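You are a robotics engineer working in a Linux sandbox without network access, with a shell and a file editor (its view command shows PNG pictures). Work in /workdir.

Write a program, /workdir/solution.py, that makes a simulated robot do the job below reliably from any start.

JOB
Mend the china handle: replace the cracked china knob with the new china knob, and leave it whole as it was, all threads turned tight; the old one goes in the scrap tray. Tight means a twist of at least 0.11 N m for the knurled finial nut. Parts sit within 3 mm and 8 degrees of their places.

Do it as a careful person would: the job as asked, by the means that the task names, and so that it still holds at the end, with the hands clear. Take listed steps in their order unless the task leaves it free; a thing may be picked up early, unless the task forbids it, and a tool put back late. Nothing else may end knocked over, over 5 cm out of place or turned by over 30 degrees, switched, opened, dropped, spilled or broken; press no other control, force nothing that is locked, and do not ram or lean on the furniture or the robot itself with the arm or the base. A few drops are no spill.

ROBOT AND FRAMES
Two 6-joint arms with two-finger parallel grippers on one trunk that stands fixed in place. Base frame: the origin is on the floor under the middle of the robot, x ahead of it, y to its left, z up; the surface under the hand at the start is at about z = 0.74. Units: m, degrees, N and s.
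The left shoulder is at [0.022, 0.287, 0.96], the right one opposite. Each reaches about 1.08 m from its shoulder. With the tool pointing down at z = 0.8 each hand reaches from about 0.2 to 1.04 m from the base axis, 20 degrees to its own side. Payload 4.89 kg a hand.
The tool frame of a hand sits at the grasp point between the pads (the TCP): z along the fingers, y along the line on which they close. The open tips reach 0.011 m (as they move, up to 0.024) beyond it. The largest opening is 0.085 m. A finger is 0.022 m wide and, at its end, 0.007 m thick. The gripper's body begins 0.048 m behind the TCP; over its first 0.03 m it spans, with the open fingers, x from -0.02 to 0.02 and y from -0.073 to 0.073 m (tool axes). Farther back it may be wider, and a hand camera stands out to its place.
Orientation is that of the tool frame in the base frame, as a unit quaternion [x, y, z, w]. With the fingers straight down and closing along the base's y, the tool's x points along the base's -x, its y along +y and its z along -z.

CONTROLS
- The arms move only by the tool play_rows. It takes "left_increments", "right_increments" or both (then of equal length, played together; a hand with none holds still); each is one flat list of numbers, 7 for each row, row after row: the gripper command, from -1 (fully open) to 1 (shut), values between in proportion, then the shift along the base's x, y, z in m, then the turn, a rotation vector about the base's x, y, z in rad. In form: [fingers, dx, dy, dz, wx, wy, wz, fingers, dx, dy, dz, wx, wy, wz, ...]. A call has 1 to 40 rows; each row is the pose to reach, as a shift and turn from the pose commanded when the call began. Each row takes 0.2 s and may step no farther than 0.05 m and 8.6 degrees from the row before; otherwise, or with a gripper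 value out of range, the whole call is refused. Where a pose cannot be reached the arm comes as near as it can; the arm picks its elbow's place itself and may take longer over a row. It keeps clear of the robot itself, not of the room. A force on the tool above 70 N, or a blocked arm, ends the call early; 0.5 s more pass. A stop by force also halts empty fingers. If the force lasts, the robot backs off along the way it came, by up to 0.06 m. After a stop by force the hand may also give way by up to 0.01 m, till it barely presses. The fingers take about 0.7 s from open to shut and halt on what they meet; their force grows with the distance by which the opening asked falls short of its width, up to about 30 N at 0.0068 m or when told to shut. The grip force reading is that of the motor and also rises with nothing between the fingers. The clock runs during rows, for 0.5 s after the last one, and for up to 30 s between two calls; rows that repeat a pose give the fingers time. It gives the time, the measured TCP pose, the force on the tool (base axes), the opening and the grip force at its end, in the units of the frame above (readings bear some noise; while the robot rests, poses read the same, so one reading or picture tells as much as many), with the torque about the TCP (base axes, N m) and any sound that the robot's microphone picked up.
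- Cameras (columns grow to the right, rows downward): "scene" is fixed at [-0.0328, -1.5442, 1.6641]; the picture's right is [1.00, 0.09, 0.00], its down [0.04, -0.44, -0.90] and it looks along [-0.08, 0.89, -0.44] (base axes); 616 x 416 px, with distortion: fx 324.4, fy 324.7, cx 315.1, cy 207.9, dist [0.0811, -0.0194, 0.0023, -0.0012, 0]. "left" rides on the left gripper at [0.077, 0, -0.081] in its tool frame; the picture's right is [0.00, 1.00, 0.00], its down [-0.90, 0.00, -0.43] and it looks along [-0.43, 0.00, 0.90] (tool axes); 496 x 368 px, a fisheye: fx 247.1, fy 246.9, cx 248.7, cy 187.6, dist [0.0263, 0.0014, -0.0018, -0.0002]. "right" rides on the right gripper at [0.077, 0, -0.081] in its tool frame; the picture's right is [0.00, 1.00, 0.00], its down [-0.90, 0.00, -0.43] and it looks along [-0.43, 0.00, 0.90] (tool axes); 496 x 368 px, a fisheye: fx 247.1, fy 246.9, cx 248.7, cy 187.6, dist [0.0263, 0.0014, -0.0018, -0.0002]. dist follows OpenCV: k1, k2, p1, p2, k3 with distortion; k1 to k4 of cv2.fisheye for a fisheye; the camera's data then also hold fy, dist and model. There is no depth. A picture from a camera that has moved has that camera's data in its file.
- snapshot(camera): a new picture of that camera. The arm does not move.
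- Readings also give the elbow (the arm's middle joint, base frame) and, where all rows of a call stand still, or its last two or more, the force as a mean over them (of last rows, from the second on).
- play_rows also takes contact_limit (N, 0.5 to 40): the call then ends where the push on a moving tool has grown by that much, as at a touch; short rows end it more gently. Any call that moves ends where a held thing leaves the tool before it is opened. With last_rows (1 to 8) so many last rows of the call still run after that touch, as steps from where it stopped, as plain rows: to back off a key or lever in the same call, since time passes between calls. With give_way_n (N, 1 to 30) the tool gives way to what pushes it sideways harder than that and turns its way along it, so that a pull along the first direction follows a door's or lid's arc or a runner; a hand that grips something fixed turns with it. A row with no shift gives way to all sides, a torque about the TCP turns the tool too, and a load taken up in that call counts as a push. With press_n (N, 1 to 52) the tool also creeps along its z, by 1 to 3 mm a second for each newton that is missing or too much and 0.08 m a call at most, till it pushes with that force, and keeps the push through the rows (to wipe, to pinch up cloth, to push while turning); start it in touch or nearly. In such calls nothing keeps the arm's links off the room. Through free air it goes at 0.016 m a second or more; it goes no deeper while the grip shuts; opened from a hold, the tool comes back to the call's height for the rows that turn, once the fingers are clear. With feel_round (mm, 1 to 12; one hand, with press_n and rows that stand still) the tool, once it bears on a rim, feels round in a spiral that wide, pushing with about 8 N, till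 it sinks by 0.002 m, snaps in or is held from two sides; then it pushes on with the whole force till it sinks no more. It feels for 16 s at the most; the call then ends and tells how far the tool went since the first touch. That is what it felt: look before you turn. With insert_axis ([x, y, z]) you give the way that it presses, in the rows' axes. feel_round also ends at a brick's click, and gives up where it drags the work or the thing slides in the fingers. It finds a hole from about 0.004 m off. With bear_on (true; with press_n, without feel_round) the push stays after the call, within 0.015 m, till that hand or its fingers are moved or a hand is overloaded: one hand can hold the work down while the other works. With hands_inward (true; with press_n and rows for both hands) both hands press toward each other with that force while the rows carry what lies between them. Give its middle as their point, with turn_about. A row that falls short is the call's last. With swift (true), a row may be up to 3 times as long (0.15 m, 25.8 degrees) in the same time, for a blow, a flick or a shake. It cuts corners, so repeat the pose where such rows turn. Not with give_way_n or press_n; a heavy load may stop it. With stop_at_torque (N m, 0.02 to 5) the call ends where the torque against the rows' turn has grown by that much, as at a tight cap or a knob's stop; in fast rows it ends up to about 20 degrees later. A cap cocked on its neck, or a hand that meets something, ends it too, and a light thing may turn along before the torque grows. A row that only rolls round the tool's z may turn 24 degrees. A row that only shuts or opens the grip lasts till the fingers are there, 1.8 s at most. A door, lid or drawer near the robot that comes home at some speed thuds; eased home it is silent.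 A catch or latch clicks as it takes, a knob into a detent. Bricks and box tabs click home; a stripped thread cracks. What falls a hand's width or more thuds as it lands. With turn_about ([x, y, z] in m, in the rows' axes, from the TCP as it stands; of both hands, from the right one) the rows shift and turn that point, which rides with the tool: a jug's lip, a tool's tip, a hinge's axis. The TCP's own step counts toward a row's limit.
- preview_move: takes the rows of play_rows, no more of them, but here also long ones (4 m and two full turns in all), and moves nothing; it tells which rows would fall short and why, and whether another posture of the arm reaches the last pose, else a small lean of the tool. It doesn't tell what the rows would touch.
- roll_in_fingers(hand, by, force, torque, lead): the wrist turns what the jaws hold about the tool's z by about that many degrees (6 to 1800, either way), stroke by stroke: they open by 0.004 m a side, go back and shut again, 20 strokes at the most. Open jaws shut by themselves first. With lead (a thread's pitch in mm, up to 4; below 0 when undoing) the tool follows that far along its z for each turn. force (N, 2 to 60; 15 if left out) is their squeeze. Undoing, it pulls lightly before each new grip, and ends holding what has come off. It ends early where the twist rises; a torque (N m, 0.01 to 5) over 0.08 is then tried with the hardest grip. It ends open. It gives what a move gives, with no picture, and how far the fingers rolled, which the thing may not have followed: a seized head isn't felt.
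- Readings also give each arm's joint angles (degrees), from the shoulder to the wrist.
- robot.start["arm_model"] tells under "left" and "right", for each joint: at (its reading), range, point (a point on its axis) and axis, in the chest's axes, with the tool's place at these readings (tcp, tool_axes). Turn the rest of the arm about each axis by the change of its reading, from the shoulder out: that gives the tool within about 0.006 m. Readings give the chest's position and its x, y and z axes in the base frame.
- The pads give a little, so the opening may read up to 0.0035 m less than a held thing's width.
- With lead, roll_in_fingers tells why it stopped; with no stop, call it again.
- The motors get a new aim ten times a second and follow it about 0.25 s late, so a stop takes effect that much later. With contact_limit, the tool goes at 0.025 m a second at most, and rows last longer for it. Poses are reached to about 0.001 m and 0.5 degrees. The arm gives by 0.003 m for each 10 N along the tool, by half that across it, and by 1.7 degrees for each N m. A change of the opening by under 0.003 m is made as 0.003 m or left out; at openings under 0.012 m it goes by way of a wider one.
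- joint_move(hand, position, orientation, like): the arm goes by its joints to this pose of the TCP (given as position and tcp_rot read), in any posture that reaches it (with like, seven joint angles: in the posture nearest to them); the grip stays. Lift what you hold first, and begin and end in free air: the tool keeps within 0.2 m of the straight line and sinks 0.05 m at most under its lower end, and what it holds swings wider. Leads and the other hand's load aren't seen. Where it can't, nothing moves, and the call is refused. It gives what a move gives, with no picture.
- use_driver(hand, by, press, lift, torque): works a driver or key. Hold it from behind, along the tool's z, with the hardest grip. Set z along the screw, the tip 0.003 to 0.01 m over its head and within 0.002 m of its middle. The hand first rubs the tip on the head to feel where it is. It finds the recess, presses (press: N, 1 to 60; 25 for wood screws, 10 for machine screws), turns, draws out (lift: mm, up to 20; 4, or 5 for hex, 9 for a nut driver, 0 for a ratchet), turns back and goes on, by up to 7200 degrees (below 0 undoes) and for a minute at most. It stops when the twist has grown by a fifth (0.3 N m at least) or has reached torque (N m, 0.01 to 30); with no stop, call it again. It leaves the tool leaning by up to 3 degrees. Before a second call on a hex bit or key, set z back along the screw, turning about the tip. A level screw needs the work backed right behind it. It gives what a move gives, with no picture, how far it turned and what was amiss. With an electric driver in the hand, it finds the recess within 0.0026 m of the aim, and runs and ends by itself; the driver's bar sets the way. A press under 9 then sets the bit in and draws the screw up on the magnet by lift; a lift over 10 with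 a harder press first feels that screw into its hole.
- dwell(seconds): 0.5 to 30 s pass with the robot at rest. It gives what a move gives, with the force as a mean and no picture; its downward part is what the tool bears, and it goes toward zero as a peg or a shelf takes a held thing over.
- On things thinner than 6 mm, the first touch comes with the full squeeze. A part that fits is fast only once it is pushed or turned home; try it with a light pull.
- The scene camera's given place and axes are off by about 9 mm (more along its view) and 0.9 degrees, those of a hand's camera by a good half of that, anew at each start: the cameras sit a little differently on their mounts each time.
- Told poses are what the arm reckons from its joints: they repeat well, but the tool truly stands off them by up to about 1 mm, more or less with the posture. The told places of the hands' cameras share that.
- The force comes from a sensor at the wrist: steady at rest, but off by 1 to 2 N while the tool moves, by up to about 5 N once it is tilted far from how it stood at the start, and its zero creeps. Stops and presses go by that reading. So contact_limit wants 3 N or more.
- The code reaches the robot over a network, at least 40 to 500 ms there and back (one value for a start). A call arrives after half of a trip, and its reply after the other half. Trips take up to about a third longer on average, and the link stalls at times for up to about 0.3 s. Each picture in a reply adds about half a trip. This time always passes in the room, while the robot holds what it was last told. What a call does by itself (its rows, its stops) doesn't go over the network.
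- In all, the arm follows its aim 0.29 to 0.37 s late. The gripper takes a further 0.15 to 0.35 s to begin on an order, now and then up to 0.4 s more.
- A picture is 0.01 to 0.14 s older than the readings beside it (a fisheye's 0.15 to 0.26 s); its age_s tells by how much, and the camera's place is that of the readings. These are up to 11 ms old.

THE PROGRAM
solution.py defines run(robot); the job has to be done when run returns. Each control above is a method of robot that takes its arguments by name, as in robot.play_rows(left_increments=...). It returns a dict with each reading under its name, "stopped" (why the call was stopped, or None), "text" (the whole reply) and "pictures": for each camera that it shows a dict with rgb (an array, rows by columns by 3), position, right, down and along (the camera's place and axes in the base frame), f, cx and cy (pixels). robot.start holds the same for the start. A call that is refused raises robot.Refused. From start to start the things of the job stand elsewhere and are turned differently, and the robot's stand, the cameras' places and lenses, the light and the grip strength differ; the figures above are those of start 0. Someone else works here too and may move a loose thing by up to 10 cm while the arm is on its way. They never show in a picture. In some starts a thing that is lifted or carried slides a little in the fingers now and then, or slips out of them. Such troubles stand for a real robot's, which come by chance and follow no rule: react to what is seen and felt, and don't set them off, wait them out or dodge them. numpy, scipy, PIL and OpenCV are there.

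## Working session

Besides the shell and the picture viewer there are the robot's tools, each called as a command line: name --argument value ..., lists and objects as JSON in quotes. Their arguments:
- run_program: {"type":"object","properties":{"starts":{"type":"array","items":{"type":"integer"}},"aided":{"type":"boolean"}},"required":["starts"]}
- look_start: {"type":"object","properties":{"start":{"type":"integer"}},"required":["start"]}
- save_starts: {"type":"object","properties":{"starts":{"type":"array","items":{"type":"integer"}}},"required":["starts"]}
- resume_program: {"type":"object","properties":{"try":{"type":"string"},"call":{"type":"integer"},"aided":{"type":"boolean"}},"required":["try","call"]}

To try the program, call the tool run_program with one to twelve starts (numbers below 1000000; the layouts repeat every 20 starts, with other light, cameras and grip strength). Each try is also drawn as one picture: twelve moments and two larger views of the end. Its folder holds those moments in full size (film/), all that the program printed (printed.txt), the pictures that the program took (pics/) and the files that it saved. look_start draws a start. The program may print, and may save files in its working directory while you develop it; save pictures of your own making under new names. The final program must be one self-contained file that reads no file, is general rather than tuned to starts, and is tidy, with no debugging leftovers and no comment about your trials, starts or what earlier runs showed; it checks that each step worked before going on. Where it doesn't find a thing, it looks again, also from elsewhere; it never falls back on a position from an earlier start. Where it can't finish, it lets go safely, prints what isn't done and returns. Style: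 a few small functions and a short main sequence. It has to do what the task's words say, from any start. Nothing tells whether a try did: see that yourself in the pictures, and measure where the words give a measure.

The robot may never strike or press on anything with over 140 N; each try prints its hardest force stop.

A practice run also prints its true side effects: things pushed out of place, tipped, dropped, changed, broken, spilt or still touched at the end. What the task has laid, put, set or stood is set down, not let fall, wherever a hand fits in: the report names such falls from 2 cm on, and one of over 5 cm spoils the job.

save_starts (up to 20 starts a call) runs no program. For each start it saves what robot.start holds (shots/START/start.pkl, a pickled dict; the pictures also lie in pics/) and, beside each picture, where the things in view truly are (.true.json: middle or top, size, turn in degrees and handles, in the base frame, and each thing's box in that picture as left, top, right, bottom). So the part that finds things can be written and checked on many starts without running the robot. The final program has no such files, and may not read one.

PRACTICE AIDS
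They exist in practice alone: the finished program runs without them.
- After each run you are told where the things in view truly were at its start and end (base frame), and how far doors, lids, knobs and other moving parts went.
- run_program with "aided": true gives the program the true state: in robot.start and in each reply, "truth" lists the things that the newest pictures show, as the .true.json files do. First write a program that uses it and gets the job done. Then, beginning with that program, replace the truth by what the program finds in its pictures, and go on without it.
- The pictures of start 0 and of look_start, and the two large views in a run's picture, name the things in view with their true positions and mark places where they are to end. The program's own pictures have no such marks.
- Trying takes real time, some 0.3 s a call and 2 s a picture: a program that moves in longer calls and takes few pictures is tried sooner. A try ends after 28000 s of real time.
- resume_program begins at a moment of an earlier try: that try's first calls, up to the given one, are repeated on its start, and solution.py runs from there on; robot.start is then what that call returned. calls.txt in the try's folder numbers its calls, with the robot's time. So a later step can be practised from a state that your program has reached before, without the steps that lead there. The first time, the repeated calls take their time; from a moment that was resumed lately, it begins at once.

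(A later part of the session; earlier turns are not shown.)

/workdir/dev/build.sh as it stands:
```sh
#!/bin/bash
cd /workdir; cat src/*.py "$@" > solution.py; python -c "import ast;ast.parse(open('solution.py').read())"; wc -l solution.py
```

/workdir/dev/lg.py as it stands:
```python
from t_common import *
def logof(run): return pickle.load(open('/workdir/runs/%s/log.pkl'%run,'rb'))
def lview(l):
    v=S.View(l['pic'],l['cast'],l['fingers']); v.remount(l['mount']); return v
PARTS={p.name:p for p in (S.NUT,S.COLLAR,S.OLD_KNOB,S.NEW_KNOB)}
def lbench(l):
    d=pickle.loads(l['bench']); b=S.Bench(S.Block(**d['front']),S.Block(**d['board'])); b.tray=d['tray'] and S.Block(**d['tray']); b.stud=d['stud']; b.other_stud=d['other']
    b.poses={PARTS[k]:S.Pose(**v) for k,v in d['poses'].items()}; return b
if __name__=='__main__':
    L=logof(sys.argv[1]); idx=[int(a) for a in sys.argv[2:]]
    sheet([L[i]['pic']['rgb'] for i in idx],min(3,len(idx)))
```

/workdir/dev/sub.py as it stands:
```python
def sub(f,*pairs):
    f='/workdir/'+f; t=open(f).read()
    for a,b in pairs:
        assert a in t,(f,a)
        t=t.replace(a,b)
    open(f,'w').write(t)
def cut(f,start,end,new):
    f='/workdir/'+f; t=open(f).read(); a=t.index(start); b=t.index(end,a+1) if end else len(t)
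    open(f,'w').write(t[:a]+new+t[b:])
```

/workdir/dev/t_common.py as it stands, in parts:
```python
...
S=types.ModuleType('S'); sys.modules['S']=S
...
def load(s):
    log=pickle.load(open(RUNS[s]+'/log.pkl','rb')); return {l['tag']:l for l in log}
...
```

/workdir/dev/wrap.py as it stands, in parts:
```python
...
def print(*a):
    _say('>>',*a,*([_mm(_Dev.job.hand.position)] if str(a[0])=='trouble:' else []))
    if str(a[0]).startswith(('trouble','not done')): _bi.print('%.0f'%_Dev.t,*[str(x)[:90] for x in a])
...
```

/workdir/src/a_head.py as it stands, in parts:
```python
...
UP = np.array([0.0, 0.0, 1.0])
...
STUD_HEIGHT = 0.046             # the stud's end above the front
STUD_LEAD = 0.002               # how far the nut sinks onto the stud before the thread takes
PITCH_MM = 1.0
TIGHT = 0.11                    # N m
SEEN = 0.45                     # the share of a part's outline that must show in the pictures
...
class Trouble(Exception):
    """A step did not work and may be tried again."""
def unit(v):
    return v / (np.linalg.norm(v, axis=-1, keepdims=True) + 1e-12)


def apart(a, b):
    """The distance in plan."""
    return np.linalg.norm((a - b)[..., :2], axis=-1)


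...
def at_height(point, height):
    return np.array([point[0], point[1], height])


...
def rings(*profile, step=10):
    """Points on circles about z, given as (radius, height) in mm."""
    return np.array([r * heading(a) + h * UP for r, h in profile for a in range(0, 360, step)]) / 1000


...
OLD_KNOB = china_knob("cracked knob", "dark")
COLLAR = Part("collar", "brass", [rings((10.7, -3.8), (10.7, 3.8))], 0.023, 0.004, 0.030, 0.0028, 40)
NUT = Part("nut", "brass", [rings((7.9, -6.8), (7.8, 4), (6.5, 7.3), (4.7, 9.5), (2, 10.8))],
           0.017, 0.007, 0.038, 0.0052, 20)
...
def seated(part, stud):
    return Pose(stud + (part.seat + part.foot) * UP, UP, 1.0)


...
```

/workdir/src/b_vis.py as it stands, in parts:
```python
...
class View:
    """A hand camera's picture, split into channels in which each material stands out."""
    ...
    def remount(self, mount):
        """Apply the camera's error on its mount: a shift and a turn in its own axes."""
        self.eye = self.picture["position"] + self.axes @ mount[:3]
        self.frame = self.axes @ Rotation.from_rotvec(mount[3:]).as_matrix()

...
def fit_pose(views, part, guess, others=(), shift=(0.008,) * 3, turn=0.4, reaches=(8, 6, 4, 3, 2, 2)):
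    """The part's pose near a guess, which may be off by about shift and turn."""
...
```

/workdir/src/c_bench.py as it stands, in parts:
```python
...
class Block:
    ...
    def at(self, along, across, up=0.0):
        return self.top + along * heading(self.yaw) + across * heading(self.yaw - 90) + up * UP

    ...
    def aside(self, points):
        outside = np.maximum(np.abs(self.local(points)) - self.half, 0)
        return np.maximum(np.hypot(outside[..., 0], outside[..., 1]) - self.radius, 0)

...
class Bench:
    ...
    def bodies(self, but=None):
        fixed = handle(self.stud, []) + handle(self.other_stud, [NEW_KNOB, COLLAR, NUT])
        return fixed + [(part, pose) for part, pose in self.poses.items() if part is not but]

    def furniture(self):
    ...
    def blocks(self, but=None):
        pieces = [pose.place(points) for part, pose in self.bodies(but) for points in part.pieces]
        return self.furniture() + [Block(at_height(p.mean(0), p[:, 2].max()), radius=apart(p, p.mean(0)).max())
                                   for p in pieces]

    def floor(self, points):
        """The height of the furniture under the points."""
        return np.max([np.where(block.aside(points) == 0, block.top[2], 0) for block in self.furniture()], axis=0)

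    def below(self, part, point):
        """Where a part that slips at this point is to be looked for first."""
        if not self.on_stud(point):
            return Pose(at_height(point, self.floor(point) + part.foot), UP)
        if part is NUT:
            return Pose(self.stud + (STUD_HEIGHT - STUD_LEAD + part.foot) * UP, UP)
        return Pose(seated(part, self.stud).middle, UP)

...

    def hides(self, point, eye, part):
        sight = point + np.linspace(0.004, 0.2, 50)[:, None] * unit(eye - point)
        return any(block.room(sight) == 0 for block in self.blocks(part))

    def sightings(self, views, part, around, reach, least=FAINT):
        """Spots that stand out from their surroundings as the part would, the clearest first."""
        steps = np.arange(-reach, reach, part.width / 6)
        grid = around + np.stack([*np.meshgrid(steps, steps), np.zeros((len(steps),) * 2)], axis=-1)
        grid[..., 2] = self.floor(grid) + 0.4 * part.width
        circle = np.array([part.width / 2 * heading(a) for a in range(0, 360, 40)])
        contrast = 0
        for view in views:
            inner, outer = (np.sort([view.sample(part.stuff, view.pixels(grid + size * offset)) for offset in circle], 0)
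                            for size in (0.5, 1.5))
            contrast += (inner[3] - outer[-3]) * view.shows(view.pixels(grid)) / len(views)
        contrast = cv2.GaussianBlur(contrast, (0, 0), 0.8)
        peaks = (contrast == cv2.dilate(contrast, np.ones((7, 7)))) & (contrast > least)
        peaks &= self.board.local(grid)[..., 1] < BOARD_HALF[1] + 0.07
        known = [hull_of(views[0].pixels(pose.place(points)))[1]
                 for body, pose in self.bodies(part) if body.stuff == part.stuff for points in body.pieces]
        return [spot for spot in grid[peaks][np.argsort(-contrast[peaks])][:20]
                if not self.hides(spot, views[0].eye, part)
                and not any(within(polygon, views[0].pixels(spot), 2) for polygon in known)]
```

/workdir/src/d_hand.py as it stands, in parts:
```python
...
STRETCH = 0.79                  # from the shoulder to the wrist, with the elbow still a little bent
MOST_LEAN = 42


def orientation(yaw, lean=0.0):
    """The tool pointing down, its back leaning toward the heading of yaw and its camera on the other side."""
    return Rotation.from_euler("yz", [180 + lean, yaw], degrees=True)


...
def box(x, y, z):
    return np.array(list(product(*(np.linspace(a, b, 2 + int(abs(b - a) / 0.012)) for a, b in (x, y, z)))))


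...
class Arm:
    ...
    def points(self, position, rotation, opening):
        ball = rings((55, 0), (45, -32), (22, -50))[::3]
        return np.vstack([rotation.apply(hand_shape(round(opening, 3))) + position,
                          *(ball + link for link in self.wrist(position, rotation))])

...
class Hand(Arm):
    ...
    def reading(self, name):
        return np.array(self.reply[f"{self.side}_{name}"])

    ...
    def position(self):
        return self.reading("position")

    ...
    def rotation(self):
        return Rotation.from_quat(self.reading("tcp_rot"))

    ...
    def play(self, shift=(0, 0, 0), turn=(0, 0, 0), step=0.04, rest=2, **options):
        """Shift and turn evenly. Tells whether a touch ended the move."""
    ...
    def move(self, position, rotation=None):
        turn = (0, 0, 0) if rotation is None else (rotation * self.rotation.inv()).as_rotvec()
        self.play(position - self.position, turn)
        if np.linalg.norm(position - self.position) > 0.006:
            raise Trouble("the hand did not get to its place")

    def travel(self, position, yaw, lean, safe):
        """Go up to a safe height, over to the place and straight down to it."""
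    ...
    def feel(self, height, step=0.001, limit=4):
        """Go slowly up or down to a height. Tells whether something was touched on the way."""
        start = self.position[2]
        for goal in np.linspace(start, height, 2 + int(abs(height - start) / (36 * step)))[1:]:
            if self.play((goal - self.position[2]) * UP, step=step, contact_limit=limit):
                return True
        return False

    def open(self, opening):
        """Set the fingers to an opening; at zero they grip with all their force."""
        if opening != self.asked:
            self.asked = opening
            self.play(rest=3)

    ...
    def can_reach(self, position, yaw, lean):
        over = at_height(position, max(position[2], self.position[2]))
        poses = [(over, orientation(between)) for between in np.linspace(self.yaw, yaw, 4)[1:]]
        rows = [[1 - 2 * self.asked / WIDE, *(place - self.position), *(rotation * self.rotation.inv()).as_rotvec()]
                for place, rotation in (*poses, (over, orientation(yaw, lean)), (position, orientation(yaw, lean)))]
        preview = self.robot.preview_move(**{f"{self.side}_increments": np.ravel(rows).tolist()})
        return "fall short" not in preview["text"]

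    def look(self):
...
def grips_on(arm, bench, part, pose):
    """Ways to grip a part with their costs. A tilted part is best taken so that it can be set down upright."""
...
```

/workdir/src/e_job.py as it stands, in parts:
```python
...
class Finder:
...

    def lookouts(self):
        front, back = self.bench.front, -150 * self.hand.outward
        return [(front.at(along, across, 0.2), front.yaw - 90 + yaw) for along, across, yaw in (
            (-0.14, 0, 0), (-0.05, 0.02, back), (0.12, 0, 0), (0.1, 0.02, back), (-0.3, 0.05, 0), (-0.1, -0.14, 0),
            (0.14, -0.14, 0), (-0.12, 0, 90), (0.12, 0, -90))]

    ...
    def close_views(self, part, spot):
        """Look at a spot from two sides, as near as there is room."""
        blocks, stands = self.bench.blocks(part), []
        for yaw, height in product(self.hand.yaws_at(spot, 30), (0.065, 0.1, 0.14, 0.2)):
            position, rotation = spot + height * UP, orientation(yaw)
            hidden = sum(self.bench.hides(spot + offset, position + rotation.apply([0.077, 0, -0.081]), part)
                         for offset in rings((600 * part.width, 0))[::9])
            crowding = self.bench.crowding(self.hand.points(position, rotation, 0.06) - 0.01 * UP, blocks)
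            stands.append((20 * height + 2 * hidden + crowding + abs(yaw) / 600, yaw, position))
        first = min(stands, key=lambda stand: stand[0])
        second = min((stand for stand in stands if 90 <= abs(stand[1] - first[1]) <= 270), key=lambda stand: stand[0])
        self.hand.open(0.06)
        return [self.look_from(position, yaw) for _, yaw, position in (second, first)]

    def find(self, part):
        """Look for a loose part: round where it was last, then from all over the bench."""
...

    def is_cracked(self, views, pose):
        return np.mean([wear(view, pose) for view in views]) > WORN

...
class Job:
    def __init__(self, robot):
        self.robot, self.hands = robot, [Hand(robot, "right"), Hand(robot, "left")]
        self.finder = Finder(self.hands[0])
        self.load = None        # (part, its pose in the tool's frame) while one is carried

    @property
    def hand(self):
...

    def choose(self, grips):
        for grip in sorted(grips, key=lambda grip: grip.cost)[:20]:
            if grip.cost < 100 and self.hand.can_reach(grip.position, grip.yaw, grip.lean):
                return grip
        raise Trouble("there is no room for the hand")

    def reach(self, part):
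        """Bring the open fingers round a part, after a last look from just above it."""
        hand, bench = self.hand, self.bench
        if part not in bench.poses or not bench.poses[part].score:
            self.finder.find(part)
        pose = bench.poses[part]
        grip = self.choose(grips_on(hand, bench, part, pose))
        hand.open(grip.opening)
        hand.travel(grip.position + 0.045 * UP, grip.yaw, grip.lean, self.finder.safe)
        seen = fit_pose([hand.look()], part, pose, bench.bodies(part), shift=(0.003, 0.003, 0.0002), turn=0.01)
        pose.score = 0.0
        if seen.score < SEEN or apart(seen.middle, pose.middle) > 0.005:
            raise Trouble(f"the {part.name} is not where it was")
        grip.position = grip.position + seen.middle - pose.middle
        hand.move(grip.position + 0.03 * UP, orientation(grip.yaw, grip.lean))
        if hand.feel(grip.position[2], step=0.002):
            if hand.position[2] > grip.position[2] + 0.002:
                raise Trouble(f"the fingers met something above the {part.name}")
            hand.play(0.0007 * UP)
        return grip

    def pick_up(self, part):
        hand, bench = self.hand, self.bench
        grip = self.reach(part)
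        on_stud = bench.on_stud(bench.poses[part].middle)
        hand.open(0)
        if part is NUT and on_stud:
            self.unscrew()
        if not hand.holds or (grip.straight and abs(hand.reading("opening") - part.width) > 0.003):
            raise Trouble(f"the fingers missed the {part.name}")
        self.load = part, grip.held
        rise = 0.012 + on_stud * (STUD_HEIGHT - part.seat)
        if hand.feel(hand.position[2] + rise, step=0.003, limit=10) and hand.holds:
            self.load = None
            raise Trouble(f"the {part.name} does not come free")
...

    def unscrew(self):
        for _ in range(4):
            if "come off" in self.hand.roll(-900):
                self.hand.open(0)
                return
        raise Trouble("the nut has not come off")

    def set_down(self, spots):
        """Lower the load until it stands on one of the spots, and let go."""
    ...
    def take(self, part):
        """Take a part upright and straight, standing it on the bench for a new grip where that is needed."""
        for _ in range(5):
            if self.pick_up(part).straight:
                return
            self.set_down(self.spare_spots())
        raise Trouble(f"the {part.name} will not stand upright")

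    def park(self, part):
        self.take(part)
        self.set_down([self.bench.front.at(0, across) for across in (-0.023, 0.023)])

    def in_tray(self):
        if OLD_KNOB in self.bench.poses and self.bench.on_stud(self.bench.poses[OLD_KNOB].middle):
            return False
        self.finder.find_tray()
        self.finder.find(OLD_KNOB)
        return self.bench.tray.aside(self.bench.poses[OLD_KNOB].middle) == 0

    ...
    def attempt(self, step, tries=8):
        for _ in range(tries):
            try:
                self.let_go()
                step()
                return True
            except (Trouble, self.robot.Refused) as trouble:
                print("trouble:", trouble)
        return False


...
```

resume_program --try "022_start25" --call 69 --aided true

```text
start 25: the program ran to its end; ended at 341 s after 28 calls; force stops 0; side effects: knob cap is still touched; picture: runs/025_start25/film.png
truly, at the start (base frame, m): china knob middle [0.497, -0.101, 0.753], turned -59.0 degrees; brass collar middle [0.61, 0.08, 0.888], turned -90.0 degrees; knurled finial nut middle [0.61, 0.08, 0.901], turned -90.0 degrees; cracked china knob middle [0.61, 0.08, 0.87], turned -90.0 degrees; scrap tray top [0.622, -0.13, 0.753], turned -125.0 degrees; scrap tray middle [0.622, -0.13, 0.76], turned -125.0 degrees; painted drawer middle [0.61, 0.135, 0.829], turned -90.0 degrees
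truly, at the end (base frame, m): china knob middle [0.497, -0.101, 0.753], turned -59.0 degrees; brass collar middle [0.61, 0.08, 0.896], turned -90.0 degrees; knurled finial nut middle [0.634, 0.134, 0.863], turned -3.0 degrees; cracked china knob middle [0.61, 0.08, 0.87], turned -90.0 degrees; scrap tray top [0.622, -0.13, 0.753], turned -125.0 degrees; painted drawer middle [0.61, 0.135, 0.829], turned -90.0 degrees; drawer work board middle [0.63, 0.1, 0.759], turned -90.0 degrees; scrap tray middle [0.622, -0.13, 0.76], turned -125.0 degrees; drawer knob leaflet middle [0.888, 0.088, 0.873], turned -89.0 degrees
open 313.4 [0.6096, 0.0797, 0.9107] 0.0368 [-0.1, 0.0, 0.5] [0.01, -0.01, -0.01] K ([0.61, 0.08, 0.87], 0, -90.0) C ([0.61, 0.08, 0.888], 0, -90.0)
shut 315.6 [0.6094, 0.0798, 0.9106] 0.0229 [-0.2, 0.0, 0.6] [0.0, -0.03, 0.0] K ([0.61, 0.08, 0.87], 0, -90.0) C ([0.61, 0.08, 0.888], 0, -90.0)
up1 317.3 [0.6094, 0.0798, 0.9115] 0.0229 [0.3, 0.1, 0.5] [-0.01, 0.04, -0.01] K ([0.61, 0.08, 0.871], 0, -90.0) C ([0.61, 0.08, 0.889], 0, -90.0)
up1 318.7 [0.6093, 0.0798, 0.9124] 0.0229 [-0.3, -0.1, 0.2] [0.03, -0.04, -0.01] K ([0.61, 0.08, 0.87], 0, -90.0) C ([0.61, 0.08, 0.89], 0, -90.0)
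up1 320.2 [0.6093, 0.0798, 0.9134] 0.0229 [-0.5, 0.4, -0.1] [-0.06, -0.09, 0.0] K ([0.61, 0.08, 0.87], 0, -90.0) C ([0.61, 0.08, 0.891], 0, -90.0)
up4 321.6 [0.6093, 0.0799, 0.9174] 0.0229 [-0.1, 0.5, -0.3] [-0.06, -0.03, -0.02] K ([0.61, 0.08, 0.87], 0, -90.0) C ([0.61, 0.08, 0.895], 0, -90.0)
up4 323.1 [0.6092, 0.0799, 0.9215] 0.0229 [0.1, 0.6, -0.3] [-0.07, 0.02, 0.0] K ([0.61, 0.08, 0.87], 0, -90.0) C ([0.61, 0.08, 0.899], 0, -90.0)
wait 330.0 [0.6092, 0.0799, 0.9215] 0.0229 [-0.1, 0.5, -0.8] [-0.05, -0.01, 0.0] K ([0.61, 0.08, 0.87], 0, -90.0) C ([0.61, 0.08, 0.899], 0, -90.0)
twist 331.5 [0.6092, 0.0799, 0.9214] 0.0229 [0.2, 0.4, -0.6] [-0.04, 0.01, -0.02] K ([0.61, 0.08, 0.87], 0, -90.0) C ([0.61, 0.08, 0.898], 0, -83.0)
twist 332.9 [0.6092, 0.0799, 0.9213] 0.0229 [-0.1, 0.4, -0.6] [-0.03, -0.02, -0.03] K ([0.61, 0.08, 0.87], 0, -90.0) C ([0.61, 0.08, 0.898], 0, -90.0)
down 334.4 [0.6094, 0.0799, 0.911] 0.0229 [0.0, 0.3, 0.2] [-0.05, 0.02, 0.01] K ([0.61, 0.08, 0.87], 0, -90.0) C ([0.61, 0.08, 0.888], 0, -90.0)
open 336.7 [0.6094, 0.0799, 0.911] 0.0368 [0.0, 0.3, 0.4] [-0.05, 0.01, 0.0] K ([0.61, 0.08, 0.87], 0, -90.0) C ([0.61, 0.08, 0.888], 0, -90.0)
shut 339.2 [0.6094, 0.0799, 0.9109] 0.0229 [0.1, 0.0, 0.3] [-0.02, 0.02, 0.01] K ([0.61, 0.08, 0.87], 0, -90.0) C ([0.61, 0.08, 0.888], 0, -90.0)
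up8 340.6 [0.6095, 0.0799, 0.9192] 0.0229 [0.0, 0.2, -0.6] [-0.02, 0.02, -0.03] K ([0.61, 0.08, 0.87], 0, -90.0) C ([0.61, 0.08, 0.896], 0, -90.0)
```

```bash
cd /workdir && cat > solution.py <<'EOF'
import numpy as np
def run(robot):
    def go(g,dz=0,dx=0,dy=0,wz=0,n=3,tag='',**k):
        r=robot.play_rows(left_increments=[g,dx,dy,dz,0,0,wz]*n,**k)
        s=robot.snapshot(camera='left')
        t={t['name']:(t['centre'],t['tilt'],t['yaw']) for t in s.get('truth',[]) if 'centre' in t}
        print(tag,r['time_s'],r['left_position'],r['left_ft_force'],'K',t.get('cracked china knob'),'C',t.get('brass collar'))
    go(1,-.018,tag='down to 10')
    go(1,n=30,tag='wait')
    go(1,wz=.4,tag='twist')
    go(1,wz=-.4,tag='twist')
    go(1,dx=.0012,tag='x')
    go(1,dx=-.0024,tag='x')
    go(1,dx=.0012,tag='x')
    go(1,-.010,tag='down')
    go(1,.01,tag='up')
    go(1,-.010,tag='down')
    go(1,wz=.4,tag='twist')
    go(1,.01,tag='up')
EOF
```

```text
(no output)
```

resume_program --try "022_start25" --call 71 --aided true

```text
start 25: the program ran to its end; ended at 340 s after 24 calls; force stops 0; side effects: knob cap is still touched; knob worn does not stay where it was left; picture: runs/026_start25/film.png
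truly, at the start (base frame, m): china knob middle [0.497, -0.101, 0.753], turned -59.0 degrees; brass collar middle [0.61, 0.08, 0.888], turned -90.0 degrees; knurled finial nut middle [0.61, 0.08, 0.901], turned -90.0 degrees; cracked china knob middle [0.61, 0.08, 0.87], turned -90.0 degrees; scrap tray top [0.622, -0.13, 0.753], turned -125.0 degrees; scrap tray middle [0.622, -0.13, 0.76], turned -125.0 degrees; painted drawer middle [0.61, 0.135, 0.829], turned -90.0 degrees
truly, at the end (base frame, m): china knob middle [0.497, -0.101, 0.753], turned -59.0 degrees; brass collar middle [0.61, 0.08, 0.897], turned -67.0 degrees; knurled finial nut middle [0.634, 0.134, 0.863], turned -3.0 degrees; cracked china knob middle [0.61, 0.08, 0.88], turned -67.0 degrees; scrap tray top [0.622, -0.13, 0.753], turned -125.0 degrees; painted drawer middle [0.61, 0.135, 0.829], turned -90.0 degrees; drawer work board middle [0.63, 0.1, 0.759], turned -90.0 degrees; scrap tray middle [0.622, -0.13, 0.76], turned -125.0 degrees; drawer knob leaflet middle [0.888, 0.088, 0.873], turned -89.0 degrees
down to 10 318.5 [0.6093, 0.0798, 0.9207] [0.0, 0.5, -0.1] K ([0.61, 0.08, 0.881], 0, -90.0) C ([0.61, 0.08, 0.898], 0, -90.0)
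wait 325.4 [0.6093, 0.0798, 0.9209] [-0.3, 0.2, 0.4] K ([0.61, 0.08, 0.87], 0, -91.0) C ([0.61, 0.08, 0.898], 0, -90.0)
twist 326.8 [0.6093, 0.0797, 0.9208] [-0.2, -0.1, 0.1] K ([0.61, 0.08, 0.87], 0, -91.0) C ([0.61, 0.08, 0.898], 0, -68.0)
twist 328.3 [0.6093, 0.0798, 0.9207] [-0.9, -0.1, 0.2] K ([0.61, 0.08, 0.87], 0, -91.0) C ([0.61, 0.08, 0.898], 0, -90.0)
x 329.7 [0.61, 0.0797, 0.9205] [-1.9, -0.7, 0.3] K ([0.61, 0.08, 0.871], 0, -91.0) C ([0.61, 0.08, 0.898], 0, -90.0)
x 331.2 [0.6084, 0.0794, 0.9209] [1.5, -0.5, 0.2] K ([0.61, 0.08, 0.871], 0, -91.0) C ([0.609, 0.08, 0.898], 0, -90.0)
x 332.7 [0.6092, 0.0797, 0.9209] [-0.1, -0.2, -0.6] K ([0.61, 0.08, 0.87], 0, -91.0) C ([0.61, 0.08, 0.898], 0, -90.0)
down 334.2 [0.6095, 0.0795, 0.911] [-0.4, 0.8, -0.4] K ([0.61, 0.08, 0.87], 0, -91.0) C ([0.61, 0.08, 0.888], 0, -90.0)
up 335.6 [0.6094, 0.0794, 0.9198] [0.0, 0.2, -0.6] K ([0.61, 0.08, 0.87], 0, -91.0) C ([0.61, 0.08, 0.897], 0, -90.0)
down 337.1 [0.6092, 0.0797, 0.9104] [-0.1, -0.6, 0.3] K ([0.61, 0.08, 0.87], 0, -91.0) C ([0.61, 0.08, 0.888], 0, -90.0)
twist 338.6 [0.6093, 0.0797, 0.9104] [0.1, 0.1, 0.3] K ([0.61, 0.08, 0.87], 0, -67.0) C ([0.61, 0.08, 0.888], 0, -67.0)
up 340.0 [0.6091, 0.0797, 0.9203] [0.0, 0.2, -1.4] K ([0.61, 0.08, 0.88], 0, -67.0) C ([0.61, 0.08, 0.897], 0, -67.0)
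```

```bash
cd /workdir && grep -n "twist\|done" runs/022_start38/out.txt | tail -10; grep -h "feel to 95" runs/022_*/out.txt | grep "open 0.016" | awk '{print $12}' | tr '\n' ' '; cat > solution.py <<'EOF'
import numpy as np
def run(robot):
    out=[]
    for i in range(30):
        r=robot.play_rows(right_increments=[1,0,0,0,0,0,-0.07])
        s=[l for l in r['text'].splitlines() if 'sound' in l]
        out.append(r['right_moment'][2])
        if s: print(i,s)
    print(out)
    r=robot.play_rows(right_increments=[0,0,0,0,0,0,0]*5)
    r=robot.play_rows(right_increments=[0,0,0,0.04,0,0,0]*3)
EOF
```

```text
73: 799.8 #229 roll 900 526.0 the twist at the wrist rose to the torque asked for [0.6106, 0.0796, 0.9187] 0.0256
76: 824.0 #245 >> done: screw the nut on
80: 838.0 #253 twist () 0.01
81: 838.9 #254 twist () 0.01
82: 839.8 #255 twist () 0.01
83: 840.7 #256 twist () 0.01
84: 843.8 #258 twist (-4,) 0.18
85: 844.7 #259 twist (-4,) 0.25
86: 848.3 #261 >> done: turn the nut tight
90: 878.7 #274 >> done: see that the cracked knob still lies in the tray
39.0 28.9 32.7 34.4 43.7 38.5 23.5 28.8 36.8 
```

resume_program --try "022_start38" --call 259 --aided true

```text
start 38: the program ran to its end; ended at 876 s after 32 calls; force stops 0; side effects: none; picture: runs/027_start38/film.png
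truly, at the start (base frame, m): china knob middle [0.592, -0.114, 0.762], turned -94.0 degrees; brass collar middle [0.61, 0.08, 0.888], turned -90.0 degrees; knurled finial nut middle [0.61, 0.08, 0.901], turned -90.0 degrees; cracked china knob middle [0.61, 0.08, 0.87], turned -90.0 degrees; scrap tray top [0.68, -0.1, 0.753], turned -90.0 degrees; painted drawer middle [0.61, 0.135, 0.829], turned -90.0 degrees; scrap tray middle [0.68, -0.1, 0.76], turned -90.0 degrees; drawer work board middle [0.63, 0.1, 0.759], turned -90.0 degrees
truly, at the end (base frame, m): china knob middle [0.61, 0.079, 0.87], turned -96.0 degrees; brass collar middle [0.611, 0.079, 0.888], turned 86.0 degrees; knurled finial nut middle [0.61, 0.079, 0.901], turned -123.0 degrees; cracked china knob middle [0.68, -0.101, 0.766], turned -44.0 degrees; scrap tray top [0.68, -0.1, 0.753], turned -90.0 degrees; painted drawer middle [0.61, 0.134, 0.829], turned -90.0 degrees; drawer work board middle [0.63, 0.1, 0.759], turned -90.0 degrees; scrap tray middle [0.68, -0.1, 0.76], turned -90.0 degrees; drawer knob leaflet middle [0.882, 0.156, 0.873], turned -92.0 degrees
[0.28, 0.26, 0.27, 0.21, 0.18, 0.13, 0.09, 0.04, 0.09, 0.21, 0.29, 0.26, 0.23, 0.18, 0.14, 0.11, 0.06, 0.02, 0.13, 0.25, 0.26, 0.24, 0.19, 0.17, 0.13, 0.07, 0.03, 0.09, 0.19, 0.31]
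```

```bash
cd /workdir/dev && python - <<'EOF'
from sub import *
cut('src/c_bench.py','    def floor(self, points):','    def below(','''    def floor(self, points, blocks=None):
        """The height of the furniture, or of the given blocks, at the points."""
        return np.max([block.top[2] * (block.aside(points) == 0) for block in blocks or self.furniture()], axis=0)

''')
cut('src/c_bench.py','    def hides(self','    def sightings(','''    def hidden(self, part, middle, eye):
        """The share of a part at this place that other things hide from the eye."""
        rim = middle + rings((500 * part.width, 0), step=45)
        sight = rim + np.linspace(0.004, 0.2, 50)[:, None, None] * unit(eye - rim)
        return (self.floor(sight, self.blocks(part)) > sight[..., 2]).any(0).mean()

''')
sub('src/c_bench.py',('if not self.hides(spot, views[0].eye, part)','if self.hidden(part, spot, views[0].eye) < 0.7'))
sub('src/e_job.py',
('''            hidden = sum(self.bench.hides(spot + offset, position + rotation.apply([0.077, 0, -0.081]), part)
                         for offset in rings((600 * part.width, 0))[::9])
''','''            hidden = self.bench.hidden(part, spot, position + rotation.apply(CAMERA))
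'''),
('20 * height + 2 * hidden','20 * height + 8 * hidden'),
('''while one is carried
''','''while one is carried
        self.tried = []         # the grips chosen in this step so far
'''),
('''        for _ in range(tries):
            try:''','''        self.tried = []
        for _ in range(tries):
            try:'''))
sub('src/d_hand.py',('MOST_LEAN = 42\n','MOST_LEAN = 42\nCAMERA = (0.077, 0, -0.081)     # in the tool\'s frame\n'))
cut('src/e_job.py','    def choose(self, grips):','    def unscrew(','''    def choose(self, grips):
        """The best grip within reach. A second try prefers another place or side."""
        def cost(grip):
            return grip.cost + sum(1 + 2 * (abs(old.yaw - grip.yaw) < 40)
                                   for old in self.tried if apart(old.position, grip.position) < 0.012)

        for grip in sorted(grips, key=cost)[:20]:
            if grip.cost < 100 and self.hand.can_reach(grip.position, grip.yaw, grip.lean):
                self.tried.append(grip)
                return grip
        raise Trouble("there is no room for the hand")

    def reach(self, part):
        """Bring the open fingers round a part, after a last look from just above it."""
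        hand, bench, pose = self.hand, self.bench, self.finder.locate(part)
        grip = self.choose(grips_on(hand, bench, part, pose))
        hand.open(grip.opening)
        hand.travel(grip.position + 0.045 * UP, grip.yaw, grip.lean, self.finder.safe)
        view = hand.look()
        seen = fit_pose([view], part, pose, bench.bodies(part), shift=(0.003, 0.003, 0.0002), turn=0.01)
        pose.score = 0.0
        if seen.score > SEEN and apart(seen.middle, pose.middle) < 0.005:
            grip.position = grip.position + seen.middle - pose.middle
        elif bench.hidden(part, pose.middle, view.eye) < 0.3:
            raise Trouble(f"the {part.name} is not where it was")
        hand.move(grip.position + 0.03 * UP, orientation(grip.yaw, grip.lean))
        if hand.feel(grip.position[2], step=0.002):
            if hand.position[2] > grip.position[2] + 0.002:
                raise Trouble(f"the fingers met something above the {part.name}")
            hand.play(0.0007 * UP)
        return grip

    def pick_up(self, part):
        hand, bench = self.hand, self.bench
        grip = self.reach(part)
        on_stud = bench.on_stud(bench.poses[part].middle)
        hand.open(0)
        if part is NUT and on_stud:
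            self.unscrew()
        if not hand.holds or (grip.straight and abs(hand.reading("opening") - part.width) > 0.003):
            raise Trouble(f"the fingers missed the {part.name}")
        self.load = part, grip.held
        self.lift(FIRST_LIFT)
        if part is COLLAR and on_stud and self.finder.knob_has_risen(FIRST_LIFT):
            hand.feel(grip.position[2])
            self.load = None
            raise Trouble("the knob clings to the collar")
        if on_stud:
            self.lift(STUD_HEIGHT - part.seat)
        hand.move(at_height(hand.position, self.finder.safe))
        self.check_load()
        return grip

    def lift(self, by):
        if self.hand.feel(self.hand.position[2] + by, step=0.003, limit=10) and self.hand.holds:
            part, self.load = self.load[0], None
            raise Trouble(f"the {part.name} does not come free")
        self.check_load()

    def check_load(self):
        if not self.hand.holds:
            raise Trouble(f"the {self.load[0].name} slipped out of the fingers")

''')
cut('src/e_job.py','    def park(self','    def in_tray(','''    def park(self, part):
        """Stand a part on the drawer's front, unless it has already come to lie out of the way."""
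        place = self.finder.locate(part).middle
        if self.bench.on_stud(place) or self.bench.tray.aside(place) == 0:
            self.take(part)
            self.set_down([self.bench.front.at(0, across) for across in (-0.023, 0.023)])

''')
sub('src/e_job.py',
('''    def is_cracked(self''','''    def locate(self, part):
        """A part's pose, looked for anew unless it is known."""
        if part not in self.bench.poses or not self.bench.poses[part].score:
            self.find(part)
        return self.bench.poses[part]

    def is_cracked(self'''),
('''    def lookouts(self):''','''    def knob_has_risen(self, by):
        """Tell whether the knob has come up with the collar that the hand has just lifted."""
        view, stud = self.hand.look(), self.bench.stud
        collar = [(COLLAR, seated(COLLAR, stud + by * UP))]
        stayed, risen = (fit_pose([view], OLD_KNOB, seated(OLD_KNOB, stud + rise * UP), collar,
                                  shift=(0.0005,) * 3, turn=0.01, reaches=(3, 2, 2)).score for rise in (0, by))
        return risen > stayed

    def lookouts(self):'''))
sub('src/a_head.py',('PITCH_MM = 1.0\n','FIRST_LIFT = 0.012\nPITCH_MM = 1.0\n'))
EOF
cat > t_cling.py <<'EOF'
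from lg import *
import json,glob
L=logof('022_start25'); l=L[14]; b=lbench(l)
for run in ('025','026'):
  for f in sorted(glob.glob('/workdir/runs/%s_start25/pics/*left.png'%run)):
    j=json.load(open(f[:-3]+'json')); 
    pic=dict(l['pic']); pic['rgb']=np.array(Image.open(f).convert('RGB'))
    for k in('position','right','down','along'): pic[k]=np.array(j[k])
    ax=np.column_stack([pic['right'],pic['down'],pic['along']]); a0=np.column_stack([l['pic'][k] for k in('right','down','along')])
    R=ax@a0.T; tcp=pic['position']+R@(np.array([.6093,.0795,.9554])-l['pic']['position'])
    by=tcp[2]-.9106
    if not .007<by<.014: continue
    fingers=[S.orientation(0).apply(S.box((-0.011, 0.011), (s * .0115, s * (.0115 + 0.014)), (.0243 - 0.05, .0243)))+tcp for s in(1,-1)]
    v=S.View(pic,l['cast'],fingers); v.remount(l['mount'])
    collar=[(S.COLLAR,S.seated(S.COLLAR,b.stud+by*S.UP))]
    print(f[-30:],round(by,4),[round(S.fit_pose([v],S.OLD_KNOB,S.seated(S.OLD_KNOB,b.stud+r*S.UP),collar,shift=(.0005,)*3,turn=.01,reaches=(3,2,2)).score,2) for r in(0,by)])
EOF
python t_cling.py
```

```text
/025_start25/pics/103_left.png 0.0107 [np.float64(0.74), np.float64(0.23)]
/025_start25/pics/105_left.png 0.0106 [np.float64(0.73), np.float64(0.24)]
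/025_start25/pics/107_left.png 0.0105 [np.float64(0.74), np.float64(0.26)]
/025_start25/pics/109_left.png 0.0102 [np.float64(0.75), np.float64(0.23)]
/025_start25/pics/118_left.png 0.0083 [np.float64(0.72), np.float64(0.23)]
/026_start25/pics/093_left.png 0.0099 [np.float64(0.1), np.float64(0.66)]
/026_start25/pics/095_left.png 0.01 [np.float64(0.71), np.float64(0.26)]
/026_start25/pics/097_left.png 0.0102 [np.float64(0.66), np.float64(0.22)]
/026_start25/pics/099_left.png 0.01 [np.float64(0.74), np.float64(0.24)]
/026_start25/pics/101_left.png 0.0099 [np.float64(0.76), np.float64(0.26)]
/026_start25/pics/104_left.png 0.0099 [np.float64(0.7), np.float64(0.22)]
/026_start25/pics/106_left.png 0.0099 [np.float64(0.74), np.float64(0.28)]
/026_start25/pics/110_left.png 0.0094 [np.float64(0.75), np.float64(0.32)]
/026_start25/pics/116_left.png 0.0093 [np.float64(0.06), np.float64(0.62)]
```

```bash
cd /workdir && dev/build.sh dev/wrap.py && python -m pyflakes solution.py 2>&1 | head
```

```text
1205 solution.py
python3.13: No module named pyflakes
```

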